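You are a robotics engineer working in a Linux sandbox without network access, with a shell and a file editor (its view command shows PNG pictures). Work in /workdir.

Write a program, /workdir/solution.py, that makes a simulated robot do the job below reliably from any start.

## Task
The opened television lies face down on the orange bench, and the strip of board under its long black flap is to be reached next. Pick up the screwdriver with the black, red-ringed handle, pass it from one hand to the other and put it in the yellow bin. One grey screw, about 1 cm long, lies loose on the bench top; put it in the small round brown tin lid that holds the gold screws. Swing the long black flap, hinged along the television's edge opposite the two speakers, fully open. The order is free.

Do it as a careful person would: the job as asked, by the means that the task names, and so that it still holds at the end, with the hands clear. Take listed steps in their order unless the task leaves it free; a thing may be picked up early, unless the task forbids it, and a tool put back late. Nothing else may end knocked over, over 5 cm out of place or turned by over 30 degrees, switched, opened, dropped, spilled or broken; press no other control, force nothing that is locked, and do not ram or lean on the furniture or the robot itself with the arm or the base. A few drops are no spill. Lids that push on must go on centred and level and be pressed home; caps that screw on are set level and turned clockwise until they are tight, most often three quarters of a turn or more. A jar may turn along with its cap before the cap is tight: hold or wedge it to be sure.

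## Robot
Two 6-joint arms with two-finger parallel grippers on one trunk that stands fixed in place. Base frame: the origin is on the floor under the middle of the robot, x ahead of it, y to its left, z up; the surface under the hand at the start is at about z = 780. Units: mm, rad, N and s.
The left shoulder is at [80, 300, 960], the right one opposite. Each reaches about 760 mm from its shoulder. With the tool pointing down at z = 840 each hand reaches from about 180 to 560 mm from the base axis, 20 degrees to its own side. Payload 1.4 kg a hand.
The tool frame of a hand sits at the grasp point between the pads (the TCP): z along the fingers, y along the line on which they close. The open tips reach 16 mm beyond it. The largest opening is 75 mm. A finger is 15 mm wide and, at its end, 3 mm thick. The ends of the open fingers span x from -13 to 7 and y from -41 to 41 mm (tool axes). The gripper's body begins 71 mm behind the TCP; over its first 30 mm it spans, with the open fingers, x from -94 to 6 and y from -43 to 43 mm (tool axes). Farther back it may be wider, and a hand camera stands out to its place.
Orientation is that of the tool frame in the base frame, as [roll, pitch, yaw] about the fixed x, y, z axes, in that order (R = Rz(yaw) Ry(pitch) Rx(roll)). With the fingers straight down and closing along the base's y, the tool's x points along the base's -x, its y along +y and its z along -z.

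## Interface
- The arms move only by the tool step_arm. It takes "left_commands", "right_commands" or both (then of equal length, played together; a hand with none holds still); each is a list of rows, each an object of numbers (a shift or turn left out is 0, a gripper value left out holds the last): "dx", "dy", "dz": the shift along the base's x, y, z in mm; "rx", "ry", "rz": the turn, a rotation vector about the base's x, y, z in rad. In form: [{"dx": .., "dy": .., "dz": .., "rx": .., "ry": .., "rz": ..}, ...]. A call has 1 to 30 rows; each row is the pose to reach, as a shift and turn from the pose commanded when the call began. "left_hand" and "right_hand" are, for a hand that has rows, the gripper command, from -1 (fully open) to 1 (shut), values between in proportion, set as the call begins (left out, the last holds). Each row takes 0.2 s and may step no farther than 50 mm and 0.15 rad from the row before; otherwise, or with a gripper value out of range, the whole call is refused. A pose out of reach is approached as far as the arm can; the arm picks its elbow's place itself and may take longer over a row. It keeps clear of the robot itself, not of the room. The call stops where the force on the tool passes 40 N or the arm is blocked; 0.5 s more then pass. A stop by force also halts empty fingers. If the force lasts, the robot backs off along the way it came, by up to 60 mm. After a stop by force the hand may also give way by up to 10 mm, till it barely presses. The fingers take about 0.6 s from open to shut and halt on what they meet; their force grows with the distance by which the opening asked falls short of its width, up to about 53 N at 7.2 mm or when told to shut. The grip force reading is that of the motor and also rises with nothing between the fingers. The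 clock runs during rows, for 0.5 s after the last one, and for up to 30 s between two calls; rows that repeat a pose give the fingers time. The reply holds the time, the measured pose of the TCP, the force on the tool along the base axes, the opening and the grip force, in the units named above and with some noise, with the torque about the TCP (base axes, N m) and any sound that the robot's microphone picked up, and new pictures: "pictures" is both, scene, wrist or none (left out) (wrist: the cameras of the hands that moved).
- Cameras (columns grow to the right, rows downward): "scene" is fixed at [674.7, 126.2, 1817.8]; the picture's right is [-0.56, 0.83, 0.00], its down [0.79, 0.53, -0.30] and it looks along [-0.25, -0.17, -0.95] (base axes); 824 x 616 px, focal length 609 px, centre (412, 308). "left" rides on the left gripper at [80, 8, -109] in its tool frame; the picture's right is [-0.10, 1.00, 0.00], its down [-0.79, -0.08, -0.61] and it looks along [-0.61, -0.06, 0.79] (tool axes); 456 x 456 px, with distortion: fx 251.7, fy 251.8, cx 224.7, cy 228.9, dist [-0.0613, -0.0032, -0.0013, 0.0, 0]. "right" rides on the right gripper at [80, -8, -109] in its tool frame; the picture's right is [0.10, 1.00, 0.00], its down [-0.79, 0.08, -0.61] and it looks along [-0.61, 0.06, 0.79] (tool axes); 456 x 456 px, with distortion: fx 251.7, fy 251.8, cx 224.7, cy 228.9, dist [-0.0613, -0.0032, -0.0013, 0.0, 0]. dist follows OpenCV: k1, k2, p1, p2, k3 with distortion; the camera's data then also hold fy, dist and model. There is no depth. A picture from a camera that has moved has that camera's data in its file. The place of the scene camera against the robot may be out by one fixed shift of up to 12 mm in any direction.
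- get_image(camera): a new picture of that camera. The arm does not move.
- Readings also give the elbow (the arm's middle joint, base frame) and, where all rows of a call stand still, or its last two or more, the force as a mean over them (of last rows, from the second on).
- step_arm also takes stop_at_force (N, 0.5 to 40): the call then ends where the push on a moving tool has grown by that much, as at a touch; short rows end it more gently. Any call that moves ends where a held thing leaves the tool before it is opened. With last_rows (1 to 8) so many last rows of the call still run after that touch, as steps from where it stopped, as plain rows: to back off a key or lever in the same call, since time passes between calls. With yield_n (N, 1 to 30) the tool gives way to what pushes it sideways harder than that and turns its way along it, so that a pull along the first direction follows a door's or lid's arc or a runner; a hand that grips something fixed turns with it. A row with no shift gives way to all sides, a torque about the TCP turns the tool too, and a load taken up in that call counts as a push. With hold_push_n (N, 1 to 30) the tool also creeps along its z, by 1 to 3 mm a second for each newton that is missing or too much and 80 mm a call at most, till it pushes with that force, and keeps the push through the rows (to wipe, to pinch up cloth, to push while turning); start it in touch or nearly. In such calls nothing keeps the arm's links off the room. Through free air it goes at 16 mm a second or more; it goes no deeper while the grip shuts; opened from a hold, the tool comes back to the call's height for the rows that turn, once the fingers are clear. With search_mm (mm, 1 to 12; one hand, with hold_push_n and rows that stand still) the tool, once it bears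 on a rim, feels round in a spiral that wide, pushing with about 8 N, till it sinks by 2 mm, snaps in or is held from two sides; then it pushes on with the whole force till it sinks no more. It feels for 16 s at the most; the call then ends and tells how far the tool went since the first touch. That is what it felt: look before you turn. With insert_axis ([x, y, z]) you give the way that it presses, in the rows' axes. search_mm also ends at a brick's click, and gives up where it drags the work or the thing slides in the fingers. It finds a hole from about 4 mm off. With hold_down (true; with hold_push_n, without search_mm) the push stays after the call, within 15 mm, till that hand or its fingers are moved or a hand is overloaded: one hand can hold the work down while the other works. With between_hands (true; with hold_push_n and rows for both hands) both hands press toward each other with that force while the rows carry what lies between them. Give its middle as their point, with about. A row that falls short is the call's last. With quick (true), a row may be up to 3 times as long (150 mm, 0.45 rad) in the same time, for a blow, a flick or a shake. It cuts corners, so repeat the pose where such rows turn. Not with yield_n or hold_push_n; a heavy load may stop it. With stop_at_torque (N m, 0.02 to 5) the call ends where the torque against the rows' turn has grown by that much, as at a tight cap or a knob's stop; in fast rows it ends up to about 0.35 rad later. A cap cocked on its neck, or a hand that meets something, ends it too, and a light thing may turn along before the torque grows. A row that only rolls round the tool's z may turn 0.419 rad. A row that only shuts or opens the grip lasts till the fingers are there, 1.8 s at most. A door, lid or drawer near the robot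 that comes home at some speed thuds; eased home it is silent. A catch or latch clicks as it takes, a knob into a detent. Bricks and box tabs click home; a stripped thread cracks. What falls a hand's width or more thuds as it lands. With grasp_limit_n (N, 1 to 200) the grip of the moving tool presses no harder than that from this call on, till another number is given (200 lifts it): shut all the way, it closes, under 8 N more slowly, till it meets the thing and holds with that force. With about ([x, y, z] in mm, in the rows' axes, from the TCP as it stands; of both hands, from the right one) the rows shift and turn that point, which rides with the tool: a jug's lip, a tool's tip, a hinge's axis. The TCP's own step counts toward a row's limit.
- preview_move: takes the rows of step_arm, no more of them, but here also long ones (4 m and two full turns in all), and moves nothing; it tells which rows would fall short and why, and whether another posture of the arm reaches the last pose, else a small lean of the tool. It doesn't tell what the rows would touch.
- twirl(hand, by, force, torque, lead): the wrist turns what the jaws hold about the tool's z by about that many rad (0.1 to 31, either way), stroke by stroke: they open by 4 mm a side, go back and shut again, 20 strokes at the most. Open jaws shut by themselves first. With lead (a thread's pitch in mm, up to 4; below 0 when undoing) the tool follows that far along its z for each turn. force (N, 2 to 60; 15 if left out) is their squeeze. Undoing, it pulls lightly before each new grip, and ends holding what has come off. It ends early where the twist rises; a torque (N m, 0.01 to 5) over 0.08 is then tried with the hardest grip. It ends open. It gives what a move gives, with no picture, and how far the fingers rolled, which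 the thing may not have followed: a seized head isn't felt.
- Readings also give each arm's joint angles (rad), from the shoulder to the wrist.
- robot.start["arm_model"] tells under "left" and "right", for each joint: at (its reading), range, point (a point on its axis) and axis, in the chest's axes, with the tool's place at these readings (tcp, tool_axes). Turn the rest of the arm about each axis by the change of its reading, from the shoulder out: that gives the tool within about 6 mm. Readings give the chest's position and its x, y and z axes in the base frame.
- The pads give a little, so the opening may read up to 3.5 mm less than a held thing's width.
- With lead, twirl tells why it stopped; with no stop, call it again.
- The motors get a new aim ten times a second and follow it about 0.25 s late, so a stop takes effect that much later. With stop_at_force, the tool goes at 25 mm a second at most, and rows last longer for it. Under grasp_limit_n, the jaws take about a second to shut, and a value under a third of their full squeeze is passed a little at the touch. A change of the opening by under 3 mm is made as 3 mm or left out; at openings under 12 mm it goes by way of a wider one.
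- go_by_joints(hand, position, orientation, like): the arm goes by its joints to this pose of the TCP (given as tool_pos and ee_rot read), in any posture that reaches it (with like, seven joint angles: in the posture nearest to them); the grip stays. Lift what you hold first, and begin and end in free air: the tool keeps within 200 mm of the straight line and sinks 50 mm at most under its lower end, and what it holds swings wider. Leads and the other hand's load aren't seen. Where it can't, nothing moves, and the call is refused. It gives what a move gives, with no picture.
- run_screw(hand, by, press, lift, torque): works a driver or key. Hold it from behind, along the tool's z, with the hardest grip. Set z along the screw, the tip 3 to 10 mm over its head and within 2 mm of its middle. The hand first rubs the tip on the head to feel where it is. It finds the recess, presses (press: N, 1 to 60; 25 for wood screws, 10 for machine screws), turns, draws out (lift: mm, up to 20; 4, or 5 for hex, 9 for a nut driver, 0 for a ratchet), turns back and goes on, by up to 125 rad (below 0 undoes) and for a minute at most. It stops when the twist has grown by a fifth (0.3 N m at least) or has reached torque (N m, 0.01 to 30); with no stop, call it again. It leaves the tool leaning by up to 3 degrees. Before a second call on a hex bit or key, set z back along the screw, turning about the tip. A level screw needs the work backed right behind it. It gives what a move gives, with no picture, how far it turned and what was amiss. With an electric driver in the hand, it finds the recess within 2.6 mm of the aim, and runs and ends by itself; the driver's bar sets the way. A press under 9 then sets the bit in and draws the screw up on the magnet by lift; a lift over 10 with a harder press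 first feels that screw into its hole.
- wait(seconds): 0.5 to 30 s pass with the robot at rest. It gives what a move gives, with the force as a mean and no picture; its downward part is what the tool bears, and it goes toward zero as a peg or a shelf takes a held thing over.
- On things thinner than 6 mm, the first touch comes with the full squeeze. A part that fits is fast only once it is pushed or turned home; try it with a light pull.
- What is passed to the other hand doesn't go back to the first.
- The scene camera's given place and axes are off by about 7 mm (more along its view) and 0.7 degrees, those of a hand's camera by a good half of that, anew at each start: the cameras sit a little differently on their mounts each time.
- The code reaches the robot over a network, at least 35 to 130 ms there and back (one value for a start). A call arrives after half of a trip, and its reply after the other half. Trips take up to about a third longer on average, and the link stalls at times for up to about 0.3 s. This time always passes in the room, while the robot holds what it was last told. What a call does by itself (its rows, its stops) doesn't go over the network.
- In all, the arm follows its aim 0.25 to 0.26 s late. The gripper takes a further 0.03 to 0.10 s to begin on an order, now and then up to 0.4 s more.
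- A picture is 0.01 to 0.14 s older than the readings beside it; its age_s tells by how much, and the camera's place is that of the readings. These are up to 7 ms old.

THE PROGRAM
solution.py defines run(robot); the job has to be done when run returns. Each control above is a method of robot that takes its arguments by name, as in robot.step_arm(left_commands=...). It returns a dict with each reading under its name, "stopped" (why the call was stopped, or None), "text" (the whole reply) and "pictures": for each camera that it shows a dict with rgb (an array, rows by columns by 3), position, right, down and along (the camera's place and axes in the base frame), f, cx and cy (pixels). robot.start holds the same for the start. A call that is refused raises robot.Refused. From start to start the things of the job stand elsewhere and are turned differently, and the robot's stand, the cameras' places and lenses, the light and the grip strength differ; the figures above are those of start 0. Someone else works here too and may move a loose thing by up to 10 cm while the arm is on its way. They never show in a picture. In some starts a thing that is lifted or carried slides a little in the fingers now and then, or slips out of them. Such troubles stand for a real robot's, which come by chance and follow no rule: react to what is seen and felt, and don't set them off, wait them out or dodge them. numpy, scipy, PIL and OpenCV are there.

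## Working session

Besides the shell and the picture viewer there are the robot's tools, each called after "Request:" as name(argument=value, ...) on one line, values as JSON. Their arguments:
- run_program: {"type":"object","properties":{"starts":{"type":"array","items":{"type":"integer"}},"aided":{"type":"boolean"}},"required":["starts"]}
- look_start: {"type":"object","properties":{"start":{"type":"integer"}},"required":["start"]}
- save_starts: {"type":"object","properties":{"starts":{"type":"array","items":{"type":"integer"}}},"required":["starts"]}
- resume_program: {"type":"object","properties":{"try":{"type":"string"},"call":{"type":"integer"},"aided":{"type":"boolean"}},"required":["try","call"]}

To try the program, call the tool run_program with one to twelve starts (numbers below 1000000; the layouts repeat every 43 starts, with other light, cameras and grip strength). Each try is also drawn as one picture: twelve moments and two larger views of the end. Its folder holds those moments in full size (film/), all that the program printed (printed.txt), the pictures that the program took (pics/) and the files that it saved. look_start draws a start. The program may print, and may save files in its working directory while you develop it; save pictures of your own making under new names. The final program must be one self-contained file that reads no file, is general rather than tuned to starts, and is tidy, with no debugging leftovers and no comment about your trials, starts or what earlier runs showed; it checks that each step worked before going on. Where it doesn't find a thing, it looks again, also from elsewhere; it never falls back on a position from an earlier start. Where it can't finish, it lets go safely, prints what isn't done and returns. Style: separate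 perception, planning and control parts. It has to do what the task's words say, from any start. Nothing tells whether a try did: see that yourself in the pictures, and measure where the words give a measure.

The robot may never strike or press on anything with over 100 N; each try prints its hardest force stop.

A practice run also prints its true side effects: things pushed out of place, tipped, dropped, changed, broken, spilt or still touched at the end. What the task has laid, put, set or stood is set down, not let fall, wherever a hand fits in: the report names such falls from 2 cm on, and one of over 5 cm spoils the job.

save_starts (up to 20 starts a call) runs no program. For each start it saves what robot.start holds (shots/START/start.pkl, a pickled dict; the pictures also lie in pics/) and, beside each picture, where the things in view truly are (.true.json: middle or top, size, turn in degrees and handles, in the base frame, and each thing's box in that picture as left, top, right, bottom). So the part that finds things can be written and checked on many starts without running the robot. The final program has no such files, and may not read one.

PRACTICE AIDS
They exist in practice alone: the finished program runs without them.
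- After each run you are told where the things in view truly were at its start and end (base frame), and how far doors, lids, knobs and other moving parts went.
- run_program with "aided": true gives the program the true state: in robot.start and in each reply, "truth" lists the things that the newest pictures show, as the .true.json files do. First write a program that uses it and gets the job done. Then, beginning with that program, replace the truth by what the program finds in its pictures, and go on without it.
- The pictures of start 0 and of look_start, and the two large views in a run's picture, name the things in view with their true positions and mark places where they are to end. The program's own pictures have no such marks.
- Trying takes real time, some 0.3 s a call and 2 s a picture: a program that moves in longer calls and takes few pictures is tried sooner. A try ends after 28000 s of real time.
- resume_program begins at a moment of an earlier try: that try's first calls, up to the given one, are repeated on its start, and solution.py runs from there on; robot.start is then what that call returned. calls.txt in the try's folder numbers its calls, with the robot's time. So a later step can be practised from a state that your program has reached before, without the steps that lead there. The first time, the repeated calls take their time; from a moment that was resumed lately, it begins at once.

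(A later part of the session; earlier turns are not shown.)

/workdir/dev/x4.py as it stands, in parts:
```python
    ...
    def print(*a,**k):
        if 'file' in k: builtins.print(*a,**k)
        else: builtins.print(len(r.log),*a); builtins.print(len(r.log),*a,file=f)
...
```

View /workdir/v/m.png

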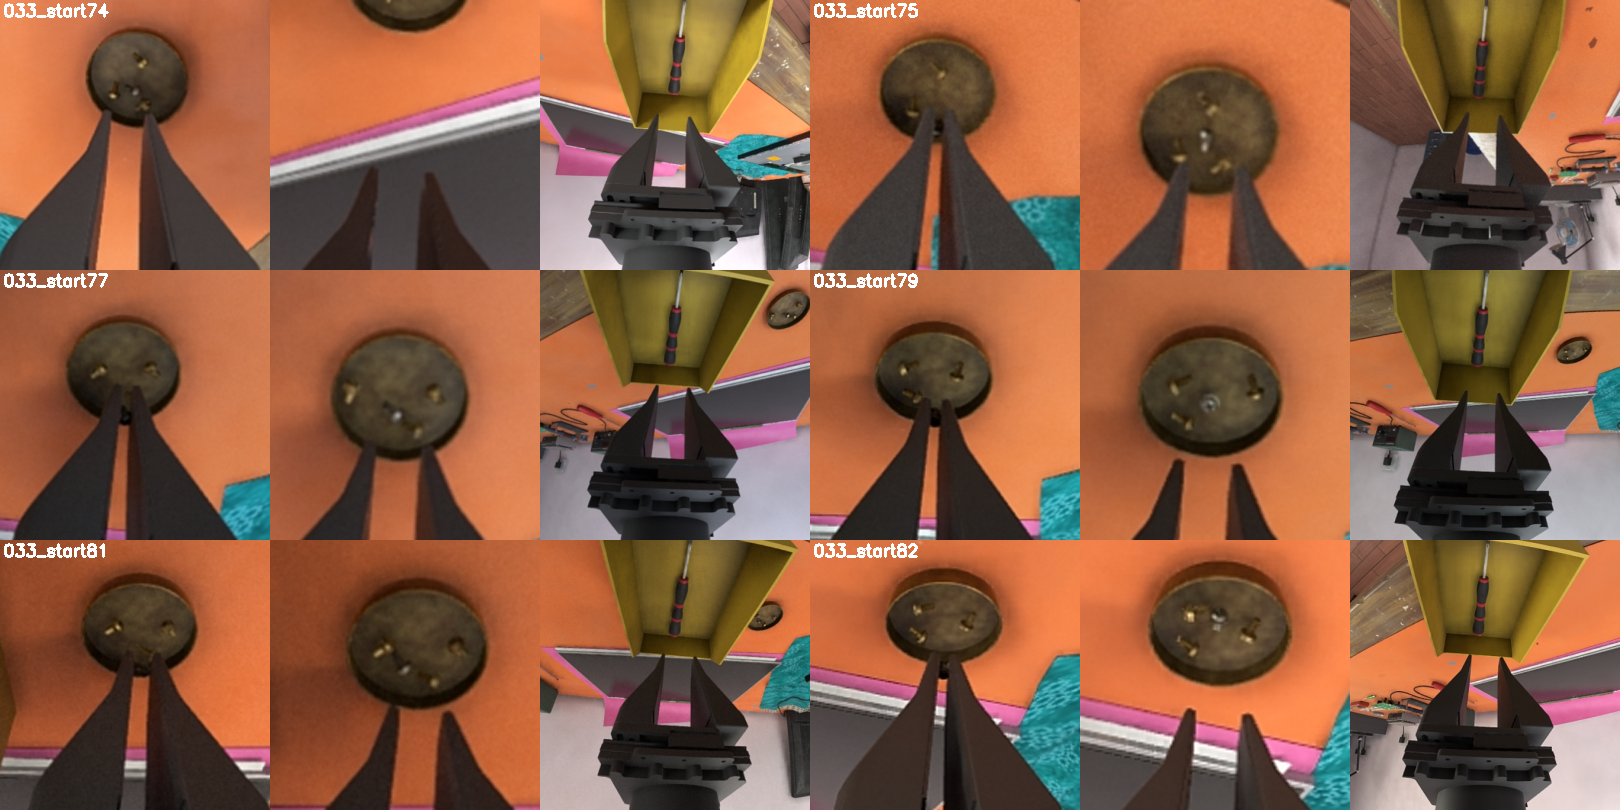

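```bash
cd /workdir && sed -n 1,620p solution.py
```

```text
"""Television bench job for a two-armed robot.

The grey screw goes into the tin lid, the screwdriver goes from the left hand to the right and
into the yellow bin, and the television's flap is swung open.

The arms' readings are some degrees off, so each picture is registered to a map of the bench.
That gives the true pose of the hand that took it, and every grasp is steered by such pictures.

Parts: geometry, perception, planning, control, job. Units: mm and rad.
"""
from copy import copy
from dataclasses import dataclass, field
from itertools import combinations, permutations, product

import cv2
import numpy as np
from scipy import ndimage, optimize, sparse
from scipy.spatial import cKDTree
from scipy.spatial.transform import Rotation

# =================================================================================================
# Geometry
# =================================================================================================

DEG = np.pi / 180
X_AXIS, Y_AXIS, UP = np.eye(3)
BENCH_Z = 780.0
SAFE_Z = BENCH_Z + 105                  # fingertips this high pass over everything
LADEN_Z = SAFE_Z + 30                   # the same with a screwdriver in the hand
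FULL_OPENING = 75.0
TIP = np.array([0.0, 0.0, 16.0])        # middle of the fingers' ends, in the tool frame
TIP_HALF_WIDTH = 6.5


def unit(vector):
    return np.asarray(vector, float) / np.linalg.norm(vector)


def rotation(vector):
    return cv2.Rodrigues(np.asarray(vector, float))[0]


def rotation_vector(matrix):
    return cv2.Rodrigues(matrix)[0].ravel()


def heading(yaw):
    return np.array([np.cos(yaw), np.sin(yaw), 0.0])


def yaw_of(vector):
    return float(np.arctan2(vector[1], vector[0]))


def wrapped(angle):
    return (angle + np.pi) % (2 * np.pi) - np.pi


def grid(*axes):
    """All combinations of the given coordinates, one point a row."""
    return np.stack(np.meshgrid(*axes, indexing="ij"), -1).reshape(-1, len(axes)).astype(float)


def hand_axes(yaw, lean=0.0, tilt=0.0):
    """Tool axes of a hand that points down, with its camera on the side away from `yaw`.

    The fingers lean towards `yaw` by `lean` and to the left of it by `tilt`.
    """
    return (rotation(UP * yaw) @ rotation(X_AXIS * tilt) @ rotation(-Y_AXIS * lean)
            @ np.diag([-1.0, 1.0, -1.0]))


@dataclass(frozen=True)
class Pose:
    p: np.ndarray
    R: np.ndarray

    @staticmethod
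    def flat(position, yaw):
        return Pose(np.array(position, float), rotation(UP * yaw))

    @staticmethod
    def of_tip(tip, axes):
        """The tool pose that has the fingers' ends at `tip`."""
        return Pose(tip - axes @ TIP, axes)

    def __matmul__(self, other):
        return Pose(self.apply(other.p), self.R @ other.R)

    def apply(self, points):
        return np.asarray(points, float) @ self.R.T + self.p

    def local(self, points):
        return (np.asarray(points, float) - self.p) @ self.R

    def inverse(self):
        return Pose(-self.p @ self.R, self.R.T)

    def shifted(self, shift):
        return Pose(self.p + shift, self.R)

    def at_height(self, z):
        """The same pose with the fingers' ends at this height."""
        return self.shifted((z - self.tip[2]) * UP)

    def towards(self, other, share):
        turn = rotation_vector(other.R @ self.R.T)
        return Pose(self.p + share * (other.p - self.p), rotation(share * turn) @ self.R)

    @property
    def tip(self):
        return self.apply(TIP)

    @property
    def yaw(self):
        return yaw_of(self.R[:, 0])


class Chain:
    """Kinematics of one arm."""

    JOINTS = [0, 1, 3, 4, 5, 6]
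    LIMIT_MARGIN = 0.05
    LEAST_ELBOW_BEND = 0.45
    TURN_WEIGHT = 200.0

    def __init__(self, start, side):
        model = start["arm_model"][side]
        chest = Pose(np.array(start["chest position"]), np.array(start["chest axes"]).T)
        self.home = np.array(model["at"])[self.JOINTS]
        low, high = np.array(model["range"])[self.JOINTS].T
        self.low, self.high = low + self.LIMIT_MARGIN, high - self.LIMIT_MARGIN
        self.low[2] = self.LEAST_ELBOW_BEND
        self.points = chest.apply(np.array(model["point"])[self.JOINTS])
        self.axes = np.array([unit(chest.R @ a) for a in np.array(model["axis"])[self.JOINTS]])
        axes = Rotation.from_matrix(chest.R @ np.array(model["tool_axes"]).T).as_matrix()
        self.tool = Pose(chest.apply(model["tcp"]), axes)

    def _links(self, q):
        link, axes, points = Pose(np.zeros(3), np.eye(3)), [], []
        for axis, point, angle in zip(self.axes, self.points, q - self.home):
            axes.append(link.R @ axis)
            points.append(link.apply(point))
            turn = rotation(axis * angle)
            link = link @ Pose(point - turn @ point, turn)
        return link @ self.tool, np.array(axes), np.array(points)

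    def pose(self, q):
        return self._links(q)[0]

    def jacobian(self, q, point=None):
        """Shift of `point` (else of the TCP) and turn of the tool for each joint."""
        tool, axes, points = self._links(q)
        arms = (tool.p if point is None else point) - points
        return np.vstack([np.cross(axes, arms).T, axes.T])

    def distance(self, a, b):
        """The length of the way between two postures, with turns counted as arcs."""
        start, end = self.pose(a), self.pose(b)
        turn = max(np.linalg.norm(rotation_vector(end.R @ start.R.T)), abs(b - a).max())
        return max(np.linalg.norm(end.p - start.p), 260 * turn)

    def azimuth(self, point):
        """The direction in which the arm reaches out to `point`."""
        return yaw_of(np.asarray(point) - self.points[0])

    def solve(self, goal, seed=None, error=0.0):
        """Joint readings for the tool pose `goal`, or None; true angles = readings + error."""
        q = np.array(self.home if seed is None else seed)
        weights = np.repeat([1.0, self.TURN_WEIGHT], 3)
        for _ in range(40):
            tool = self.pose(q + error)
            miss = weights * np.r_[goal.p - tool.p, rotation_vector(goal.R @ tool.R.T)]
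            if np.linalg.norm(miss) < 0.02:
                return q
            J = weights[:, None] * self.jacobian(q + error)
            step = np.linalg.solve(J.T @ J + 20 * np.eye(6), J.T @ miss)
            step *= min(1.0, 0.4 / np.abs(step).max())
            q, before = np.clip(q + step, self.low, self.high), q
            if np.abs(q - before).max() < 1e-5:
                break
        return None

    def slack(self, q):
        """How far the tightest joint is from its limit."""
        return float(np.minimum(q - self.low, self.high - q).min())


# Sections of a finger from its end to its root: tool z, least and greatest tool x, thickness.
FINGER_END = [[16, -6, 6.5, 2.4], [-13, -28, 4.9, 9.4]]
FINGER_SECTIONS = [[16, -6.5, 6.5, 2.5], [-13, -35, 5.5, 9.5], [-31, -55, 6.5, 17],
                   [-43, -75, 6.5, 25], [-49, -98, 6.5, 26], [-66, -98, 6.5, 27]]


def finger_piece(sections, side, opening):
    return np.vstack([grid([back, front], side * (opening / 2 + np.array([0, thickness])), [z])
                      for z, back, front, thickness in sections])


def hand_pieces(opening):
    """Corners of the convex pieces of a hand, in the tool frame: fingers, body, motor."""
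    pieces = [finger_piece(pair, side, opening)
              for side in (-1, 1) for pair in zip(FINGER_SECTIONS, FINGER_SECTIONS[1:])]
    half_span = opening / 2 + 27
    return pieces + [grid([-98, 6], [-half_span, half_span], [-70, -58]),
                     grid([-96, 6], [-46, 46], [-88, -66]),
                     grid([-96, -14], [-30, 30], [-140, -88])]


# =================================================================================================
# Perception: cameras and the map
# =================================================================================================

@dataclass(frozen=True)
class Area:
    """A raster over the base frame's x (rows) and y (columns)."""
    x0: float
    x1: float
    y0: float
    y1: float
    step: float

    @staticmethod
    def around(point, reach, step):
        return Area(point[0] - reach, point[0] + reach, point[1] - reach, point[1] + reach, step)

    def points(self, z):
        x, y = np.meshgrid(np.arange(self.x0, self.x1, self.step),
                           np.arange(self.y0, self.y1, self.step), indexing="ij")
        return np.stack([x, y, np.full_like(x, z)], -1)

    def holds(self, points):
        x, y = points[..., 0], points[..., 1]
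        return (x > self.x0) & (x < self.x1) & (y > self.y0) & (y < self.y1)

    def sample(self, raster, points):
        """Values of a raster over this area at a 2-D array of points."""
        cells = (points[..., 1::-1] - [self.y0, self.x0]) / self.step
        return cv2.remap(np.float32(raster), np.float32(cells), None, cv2.INTER_LINEAR)

    def point(self, row, column, z):
        return np.stack(np.broadcast_arrays(self.x0 + row * self.step,
                                            self.y0 + column * self.step, z), -1).astype(float)


WORKSPACE = Area(230, 830, -660, 640, 1.0)


class View:
    """One picture with its lens and the best known pose of its camera."""

    def __init__(self, camera, picture):
        self.camera = camera
        self.rgb = np.ascontiguousarray(picture["rgb"], dtype=np.uint8)
        axes = np.array([picture["right"], picture["down"], picture["along"]]).T
        self.pose = Pose(np.array(picture["position"], float),
                         Rotation.from_matrix(axes).as_matrix())
        self.focal = np.array([picture["f"], picture.get("fy", picture["f"])], float)
        self.centre = np.array([picture["cx"], picture["cy"]], float)
        self.distortion = np.array(picture.get("dist", np.zeros(5)), float)
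        self.free = np.ones(self.rgb.shape[:2], np.uint8)       # 0 where the own hand is seen
        yellow = cv2.morphologyEx(np.uint8(self.colours.yellow > 0.5), cv2.MORPH_OPEN, disc(2))
        self.yellow_patches = cv2.dilate(yellow, disc(2))

    @property
    def colours(self):
        return Colours(self.rgb)

    @property
    def logarithm(self):
        """The picture on a scale on which light and shade only add to a colour."""
        return np.log(self.rgb.astype(np.float32) + 12)

    def from_tool(self):
        """This hand camera's view with the tool frame in place of the base frame."""
        view = copy(self)
        view.pose = self.tool.inverse() @ self.pose
        return view

    def project(self, points):
        """Pixels of base-frame points; those far outside the field of view land off the picture."""
        local = self.pose.local(points)
        depth = np.maximum(local[..., 2], 1e-3)
        x, y = local[..., 0] / depth, local[..., 1] / depth
        k1, k2, p1, p2, k3 = self.distortion
        r2 = np.minimum(x * x + y * y, 2.5)
        gain = 1 + r2 * (k1 + r2 * (k2 + r2 * k3))
        bent = np.stack([x * gain + 2 * p1 * x * y + p2 * (r2 + 2 * x * x),
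                         y * gain + 2 * p2 * x * y + p1 * (r2 + 2 * y * y)], -1)
        return np.clip(bent * self.focal + self.centre, -1e4, 1e4)

    def slopes(self, pixels):
        """x/z and y/z, in the camera's axes, of the rays through these pixels."""
        lens = np.array([[self.focal[0], 0, self.centre[0]], [0, self.focal[1], self.centre[1]],
                         [0, 0, 1]])
        pixels = np.asarray(pixels, float).reshape(-1, 1, 2)
        return cv2.undistortPoints(pixels, lens, self.distortion).reshape(-1, 2)

    def rays(self, pixels):
        slopes = self.slopes(pixels)
        return np.c_[slopes, np.ones(len(slopes))] @ self.pose.R.T

    def on_plane(self, pixels, z):
        rays = self.rays(pixels)
        return self.pose.p + rays * ((z - self.pose.p[2]) / rays[:, 2])[:, None]

    def sample(self, image, points, outside=0.0):
        """Values of `image`, which lies over this picture, at a 2-D array of base-frame points."""
        pixels = self.project(points).astype(np.float32)
        return cv2.remap(image, pixels, None, cv2.INTER_LINEAR, borderValue=(outside,) * 4)

    def pixel_size(self, points):
        return np.linalg.norm(np.asarray(points) - self.pose.p, axis=-1) / self.focal[0]

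    def outline(self, pieces, margin=0):
        """Mask of the pixels that convex pieces (corners in the base frame) cover."""
        mask = np.zeros(self.rgb.shape[:2], np.uint8)
        for corners in pieces:
            a, b = np.triu_indices(len(corners), 1)
            between = [corners[a] + share * (corners[b] - corners[a]) for share in (0.33, 0.67)]
            points = np.vstack([corners] + between)
            points = points[self.pose.local(points)[:, 2] > 10]
            if len(points) > 2:
                cv2.fillConvexPoly(mask, cv2.convexHull(self.project(points).astype(np.int32)), 1)
        return cv2.dilate(mask, disc(margin)) if margin else mask


def disc(radius):
    return cv2.getStructuringElement(cv2.MORPH_ELLIPSE, (2 * int(radius) + 1,) * 2)


def blurred(image, sigma):
    return cv2.GaussianBlur(image, (0, 0), sigma)


def local_mean(image, weights, sigma):
    """The image blurred, with each place counting as much as its weight."""
    shape = weights.shape + (1,) * (image.ndim - 2)
    return (blurred(image * weights.reshape(shape), sigma)
            / (blurred(weights, sigma).reshape(shape) + 1e-6))


def hilltops(image, sigma):
    """How much each place is the top of a round hill of this size, and not part of a ridge."""
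    (xx, xy), (_, yy) = map(np.gradient, np.gradient(blurred(image, sigma)))
    return sigma ** 2 * (-(xx + yy) / 2 - np.hypot((xx - yy) / 2, xy))


def ramp(value, low, high):
    return np.clip((value - low) / (high - low), 0, 1)


def band(value, low, high, soft):
    return ramp(value, low - soft, low + soft) * ramp(-value, -high - soft, -high + soft)


class Colours:
    """For each pixel of a picture, how alike it is (0 to 1) to the colours of the scene."""

    def __init__(self, rgb):
        self.rgb = blurred(rgb.astype(np.float32) / 255, 0.7)
        hue, self.saturation, self.value = cv2.split(cv2.cvtColor(self.rgb, cv2.COLOR_RGB2HSV))
        self.hue = (hue + 180) % 360 - 180
        self.light = max(float(np.percentile(self.value, 90)), 0.3)

    @property
    def orange(self):
        return band(self.hue, 9, 28, 2) * ramp(self.saturation, 0.5, 0.6)

    @property
    def wood(self):
        return band(self.hue, 15, 50, 3) * band(self.saturation, 0.17, 0.57, 0.03)

    @property
    def bench(self):
        """Paint or wood, in light or shade."""
        return band(self.hue, 3, 60, 3) * ramp(self.saturation, 0.08, 0.16)

    @property
    def yellow(self):
        return band(self.hue, 26, 65, 3) * ramp(self.saturation * self.hue / 60, 0.26, 0.36)

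    @property
    def brightness(self):
        return self.value / self.light

    @property
    def teal(self):
        return ramp(abs(self.hue), 150, 165) * ramp(self.saturation, 0.35, 0.55)

    @property
    def red(self):
        red, green, blue = cv2.split(self.rgb / self.light)
        return ramp(red - green - 2.5 * np.maximum(green - blue, 0), 0.04, 0.3)


class Outline:
    """Measures how well the outline of a convex body lies on an edge in a picture."""

    SAMPLES = 96

    def __init__(self, view, likeness, free, width):
        self.view, self.width = view, width
        self.image = blurred(np.dstack([likeness, free]).astype(np.float32), 0.7 * width)

    def steps(self, corners):
        """Along the outline: the rise of the likeness on the way in, and whether that is seen."""
        hull = cv2.convexHull(self.view.project(corners).astype(np.float32))[:, 0]
        sides = np.roll(hull, -1, 0) - hull
        lengths = np.linalg.norm(sides, axis=1) + 1e-6
        ends = np.cumsum(lengths)
        stations = (np.arange(self.SAMPLES) + 0.5) / self.SAMPLES * ends[-1]
        k = np.searchsorted(ends, stations)
        along = sides[k] / lengths[k, None]
        points = hull[k] + along * (stations - ends[k] + lengths[k])[:, None]
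        inward = along[:, ::-1] * [-self.width, self.width]
        pixels = np.float32([points + inward, points - inward])
        inside, outside = cv2.remap(self.image, pixels, None, cv2.INTER_LINEAR)
        return inside[:, 0] - outside[:, 0], ramp(np.minimum(inside[:, 1], outside[:, 1]), 0.6, 1)

    def contrast(self, corners):
        rise, seen = self.steps(corners)
        return float(np.mean(rise * seen))


def climb(score, start, stride):
    """The arguments at the peak of `score` next to `start`, and the peak's height."""
    simplex = np.vstack([start, start + stride * np.eye(len(start))])
    best = optimize.minimize(lambda x: -score(x), start, method="Nelder-Mead",
                             options=dict(initial_simplex=simplex, xatol=stride / 25, fatol=1))
    return best.x, -best.fun


def measure_mount(views, mount):
    """The camera's pose in the tool frame, from the open fingers' dark ends in its pictures."""
    lens = copy(views[0])
    darkness = np.max([view.rgb.max(2) for view in views], 0) / -100
    tips = [finger_piece(FINGER_END, side, FULL_OPENING) for side in (-1, 1)]

    def changed(change):
        return Pose(mount.p + change[:3], mount.R @ rotation(UP * change[3] / 40))

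    def score(change):
        lens.pose = changed(change)
        return sum(map(outline.contrast, tips)) - 1e-4 * change @ change

    change = np.zeros(4)
    for width in (6, 3, 1.5):
        outline = Outline(lens, darkness, np.ones_like(darkness), width)
        change, _ = climb(score, change, width / 2)
    return changed(change)


def bench_front(views):
    """The bench's front edge, with x inward: a bare strip of wood lies before the orange paint."""
    area, strip_width = Area(220, 560, -600, -40, 1.0), 72
    points, rise = area.points(BENCH_Z), 0
    for view in views:
        red, green, _ = cv2.split(view.logarithm)
        weight = cv2.erode(view.sample(view.free, points), disc(8)) / view.pixel_size(points) ** 2
        rise += weight * ndimage.gaussian_filter1d(view.sample(red - green, points), 2, 0, order=1)
    middle, yaws = rise.shape[1] / 2, np.arange(-4, 4.1, 0.2) * DEG
    profiles = np.array([cv2.warpAffine(rise, np.array([[1, 0, 0], [yaw, 1, -yaw * middle]]),
                                        rise.shape[::-1]).sum(1) for yaw in yaws])
    turn, row = np.unravel_index(profiles.argmax(), profiles.shape)
    return Pose.flat(area.point(row, middle, BENCH_Z) - strip_width * X_AXIS, yaws[turn])


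@dataclass(frozen=True)
class Posture:
    """An arm's joint readings, and the history that decides where in its play each joint is."""
    q: np.ndarray
    flank: np.ndarray = field(default_factory=lambda: np.zeros(6))
    travel: np.ndarray = field(default_factory=lambda: np.zeros(6))

    def moved_to(self, q):
        change = q - self.q
        return Posture(q, np.clip(self.flank + change / 0.005, -1, 1), self.travel + abs(change))


class Features:
    """Key points of a view, found in the picture as it looks from straight above."""

    HEIGHT = BENCH_Z + 5
    HAND_RANGE = 430
    BARE_FROM = -40             # the television, which can look like wood, lies left of this y

    def __init__(self, view):
        area = WORKSPACE
        if view.camera != "scene":
            x, y = view.pose.p[:2]
            reach = self.HAND_RANGE
            area = Area(max(area.x0, x - reach), min(area.x1, x + reach),
                        max(area.y0, y - reach), min(area.y1, y + reach), 0.8)
        plane = area.points(self.HEIGHT)
        usable = view.sample(view.free & ~view.yellow_patches, plane)
        if view.camera != "scene":
            usable[np.linalg.norm(plane - view.pose.p, axis=-1) > self.HAND_RANGE] = 0
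        left, top, width, height = cv2.boundingRect(usable)
        self.places, self.descriptors = np.zeros((0, 3)), np.zeros((0, 128), np.float32)
        if min(width, height) > 30:
            window = np.s_[top:top + height, left:left + width]
            grey = view.sample(cv2.cvtColor(view.rgb, cv2.COLOR_RGB2GRAY), plane[window])
            mask = cv2.erode(usable[window], disc(6), borderValue=0)
            detector = cv2.SIFT_create(2500, contrastThreshold=0.012)
            keys, found = detector.detectAndCompute(grey, mask)
            if keys:
                columns, rows = np.array([key.pt for key in keys]).T - 0.25
                self.places = area.point(rows + top, columns + left, self.HEIGHT)
                self.descriptors = np.sqrt(found / found.sum(1, keepdims=True))
        self.landmarks = np.full(len(self.places), -1)
        self.slopes, self.on_bench = np.zeros((0, 2)), np.zeros(0, bool)
        if len(self.places):
            self.slopes = view.slopes(view.project(self.places))
            colours = view.colours
            share = blurred(colours.orange + colours.wood, 7)
            self.on_bench = ((view.sample(share, self.places[None])[0] > 0.8)
                             & (self.places[:, 1] < self.BARE_FROM))

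    def matches(self, other, gate, front):
        """Index pairs of alike points, behind x = `front`, on one of up to two common planes."""
        if min(len(self.places), len(other.places)) < 12:
            return np.zeros((0, 2), int)
        mine, theirs = self.places[:, :2], other.places[:, :2]
        likeness = self.descriptors @ other.descriptors.T
        for axis in (0, 1):
            likeness[abs(mine[:, None, axis] - theirs[None, :, axis]) > gate] = 0
        likeness[:, theirs[:, 0] < front] = 0
        i, j = np.arange(len(mine)), likeness.argmax(1)
        pairs = np.c_[i, j][(likeness.argmax(0)[j] == i) & (likeness[i, j] > 0.88)]
        kept = [pairs[:0]]
        for _ in range(2):
            if len(pairs) < 12:
                break
            warp, inliers = cv2.findHomography(mine[pairs[:, 0]], theirs[pairs[:, 1]],
                                               cv2.RANSAC, 2.5)
            if warp is None or inliers.sum() < 12:
                break
            inliers = inliers.ravel() > 0
            kept.append(pairs[inliers])
            pairs = pairs[~inliers]
        return np.vstack(kept)


class Map:
    """Landmarks and camera poses, adjusted together.

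    Each view has six unknowns: the errors of its arm's joint readings, or the shift and turn of
    the scene camera. Their prior ties the views of one arm together, so that the same model also
    predicts the error for postures from which no picture was taken.
    """

    OFFSET = np.array([0.7, 0.6, 0.7, 2.5, 2.5, 3.5]) * DEG      # fixed for a run
    PLAY = np.array([0.15, 0.2, 0.2, 0.2, 0.4, 0.2]) * DEG       # follows the last motion
    DRIFT = np.array([0.12, 0.15, 0.15, 0.2, 0.3, 0.2]) * DEG    # wanders as the joint travels
    DRIFT_TRAVEL = 0.15
    JITTER = 0.04 * DEG
    SCENE_ERROR = np.array([10, 10, 14, 0.7 * DEG, 0.7 * DEG, 0.7 * DEG])
    PIXEL_NOISE = 0.5
    PAIRS_PER_VIEW = 5
    MATCHES_PER_PAIR = 90

    def __init__(self, chains):
        self.chains = chains
        self.mounts, self.calibrated = {}, set()
        self.views, self._front = [], None
        self.landmarks = np.zeros((0, 3))
        self.on_bench = np.zeros(0, bool)
        self.random = np.random.default_rng(0)

    def _covariance(self, a, b):
        """For each joint, the covariance of its reading errors at two lists of postures."""
        flank_a, flank_b = (np.array([p.flank for p in ps]).T for ps in (a, b))
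        travel_a, travel_b = (np.array([p.travel for p in ps]).T for ps in (a, b))
        apart = abs(travel_a[:, :, None] - travel_b[:, None])
        offset, play, drift = (s[:, None, None] ** 2 for s in (self.OFFSET, self.PLAY, self.DRIFT))
        return (offset + play * flank_a[:, :, None] * flank_b[:, None]
                + drift * np.exp(-apart / self.DRIFT_TRAVEL))

    def _information(self, views):
        postures = [view.posture for view in views]
        return np.linalg.inv(self._covariance(postures, postures)
                             + self.JITTER ** 2 * np.eye(len(views)))

    def views_of(self, camera):
        return [view for view in self.views if view.camera == camera]

    def joint_error(self, side, posture):
        """True minus read joint angles that are to be expected in this posture."""
        views = self.views_of(side)
        if not views:
            return np.zeros(6)
        link = self._covariance([posture], [view.posture for view in views])[:, 0]
        errors = np.array([view.error for view in views]).T
        return np.einsum("jn,jnm,jm->j", link, self._information(views), errors)

    def _place(self, view):
        """Sets the view's pose from its error; returns how the pose changes with the error."""
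        if view.camera == "scene":
            view.pose = Pose(view.given.p + view.error[:3], rotation(view.error[3:]) @ view.given.R)
            return np.eye(6)
        chain, q = self.chains[view.camera], view.posture.q + view.error
        view.tool = chain.pose(q)
        view.pose = view.tool @ self.mounts[view.camera]
        return chain.jacobian(q, view.pose.p)

    def add_scene(self, view):
        """The scene camera is fixed: only its first picture enters the map."""
        if self.views_of("scene"):
            view.pose = self.overview.pose
        else:
            view.given, view.error = view.pose, np.zeros(6)
            self._front = view.pose.local(bench_front([view]).p)
            self._register(view)
        return view

    @property
    def overview(self):
        """The scene camera's first view, with both arms out of the way."""
        return self.views_of("scene")[0]
```

```bash
cd /workdir && cat > dev/unused.py <<'E'
import ast,re,collections
t=open('/workdir/solution.py').read(); tr=ast.parse(t)
words=collections.Counter(re.findall(r'[A-Za-z_]\w*',t))
for n in ast.walk(tr):
    names=[]
    if isinstance(n,(ast.FunctionDef,ast.ClassDef)): names=[n.name]
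    elif isinstance(n,(ast.Import,ast.ImportFrom)): names=[a.asname or a.name for a in n.names]
    elif isinstance(n,ast.Name) and isinstance(n.ctx,ast.Store): names=[n.id]
    elif isinstance(n,ast.Attribute) and isinstance(n.ctx,ast.Store): names=[n.attr]
    for x in names:
        if words[x]<2: print('once',x,n.lineno)
for f in ast.walk(tr):
    if isinstance(f,ast.FunctionDef):
        st={n.id for n in ast.walk(f) if isinstance(n,ast.Name) and isinstance(n.ctx,ast.Store)}|{a.arg for a in f.args.args}
        ld={n.id for n in ast.walk(f) if isinstance(n,ast.Name) and isinstance(n.ctx,ast.Load)}
        u=st-ld-{'_','self','cls'}
        if u: print('unused in',f.name,f.lineno,u)
attrs={n.attr for n in ast.walk(tr) if isinstance(n,ast.Attribute) and isinstance(n.ctx,ast.Load)}|{n.id for n in ast.walk(tr) if isinstance(n,ast.Name) and isinstance(n.ctx,ast.Load)}
for n in ast.walk(tr):
    if isinstance(n,(ast.FunctionDef,ast.ClassDef)) and n.name not in attrs and not n.name.startswith('__'): print('never used',n.name,n.lineno)
    if isinstance(n,ast.Attribute) and isinstance(n.ctx,ast.Store) and n.attr not in attrs: print('attr never read',n.attr,n.lineno)
E
python3 dev/unused.py; grep -n "print(\|open(\|pickle\|truth" solution.py
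```

```text
once __matmul__ 87
unused in likeness 770 {'view'}
unused in guesses 773 {'view'}
unused in resting_pose 2016 {'arm'}
952:    def is_open(cls, view, pose):
1530:        print(f"{type(trouble).__name__}: {trouble}")
2236:        if not Flap.is_open(self.hover(self.arm, flap.apply([15, 0, 0])), flap):
2312:        print(f"Not done: {step.UNDONE}.")
2314:        print("Done.")
```

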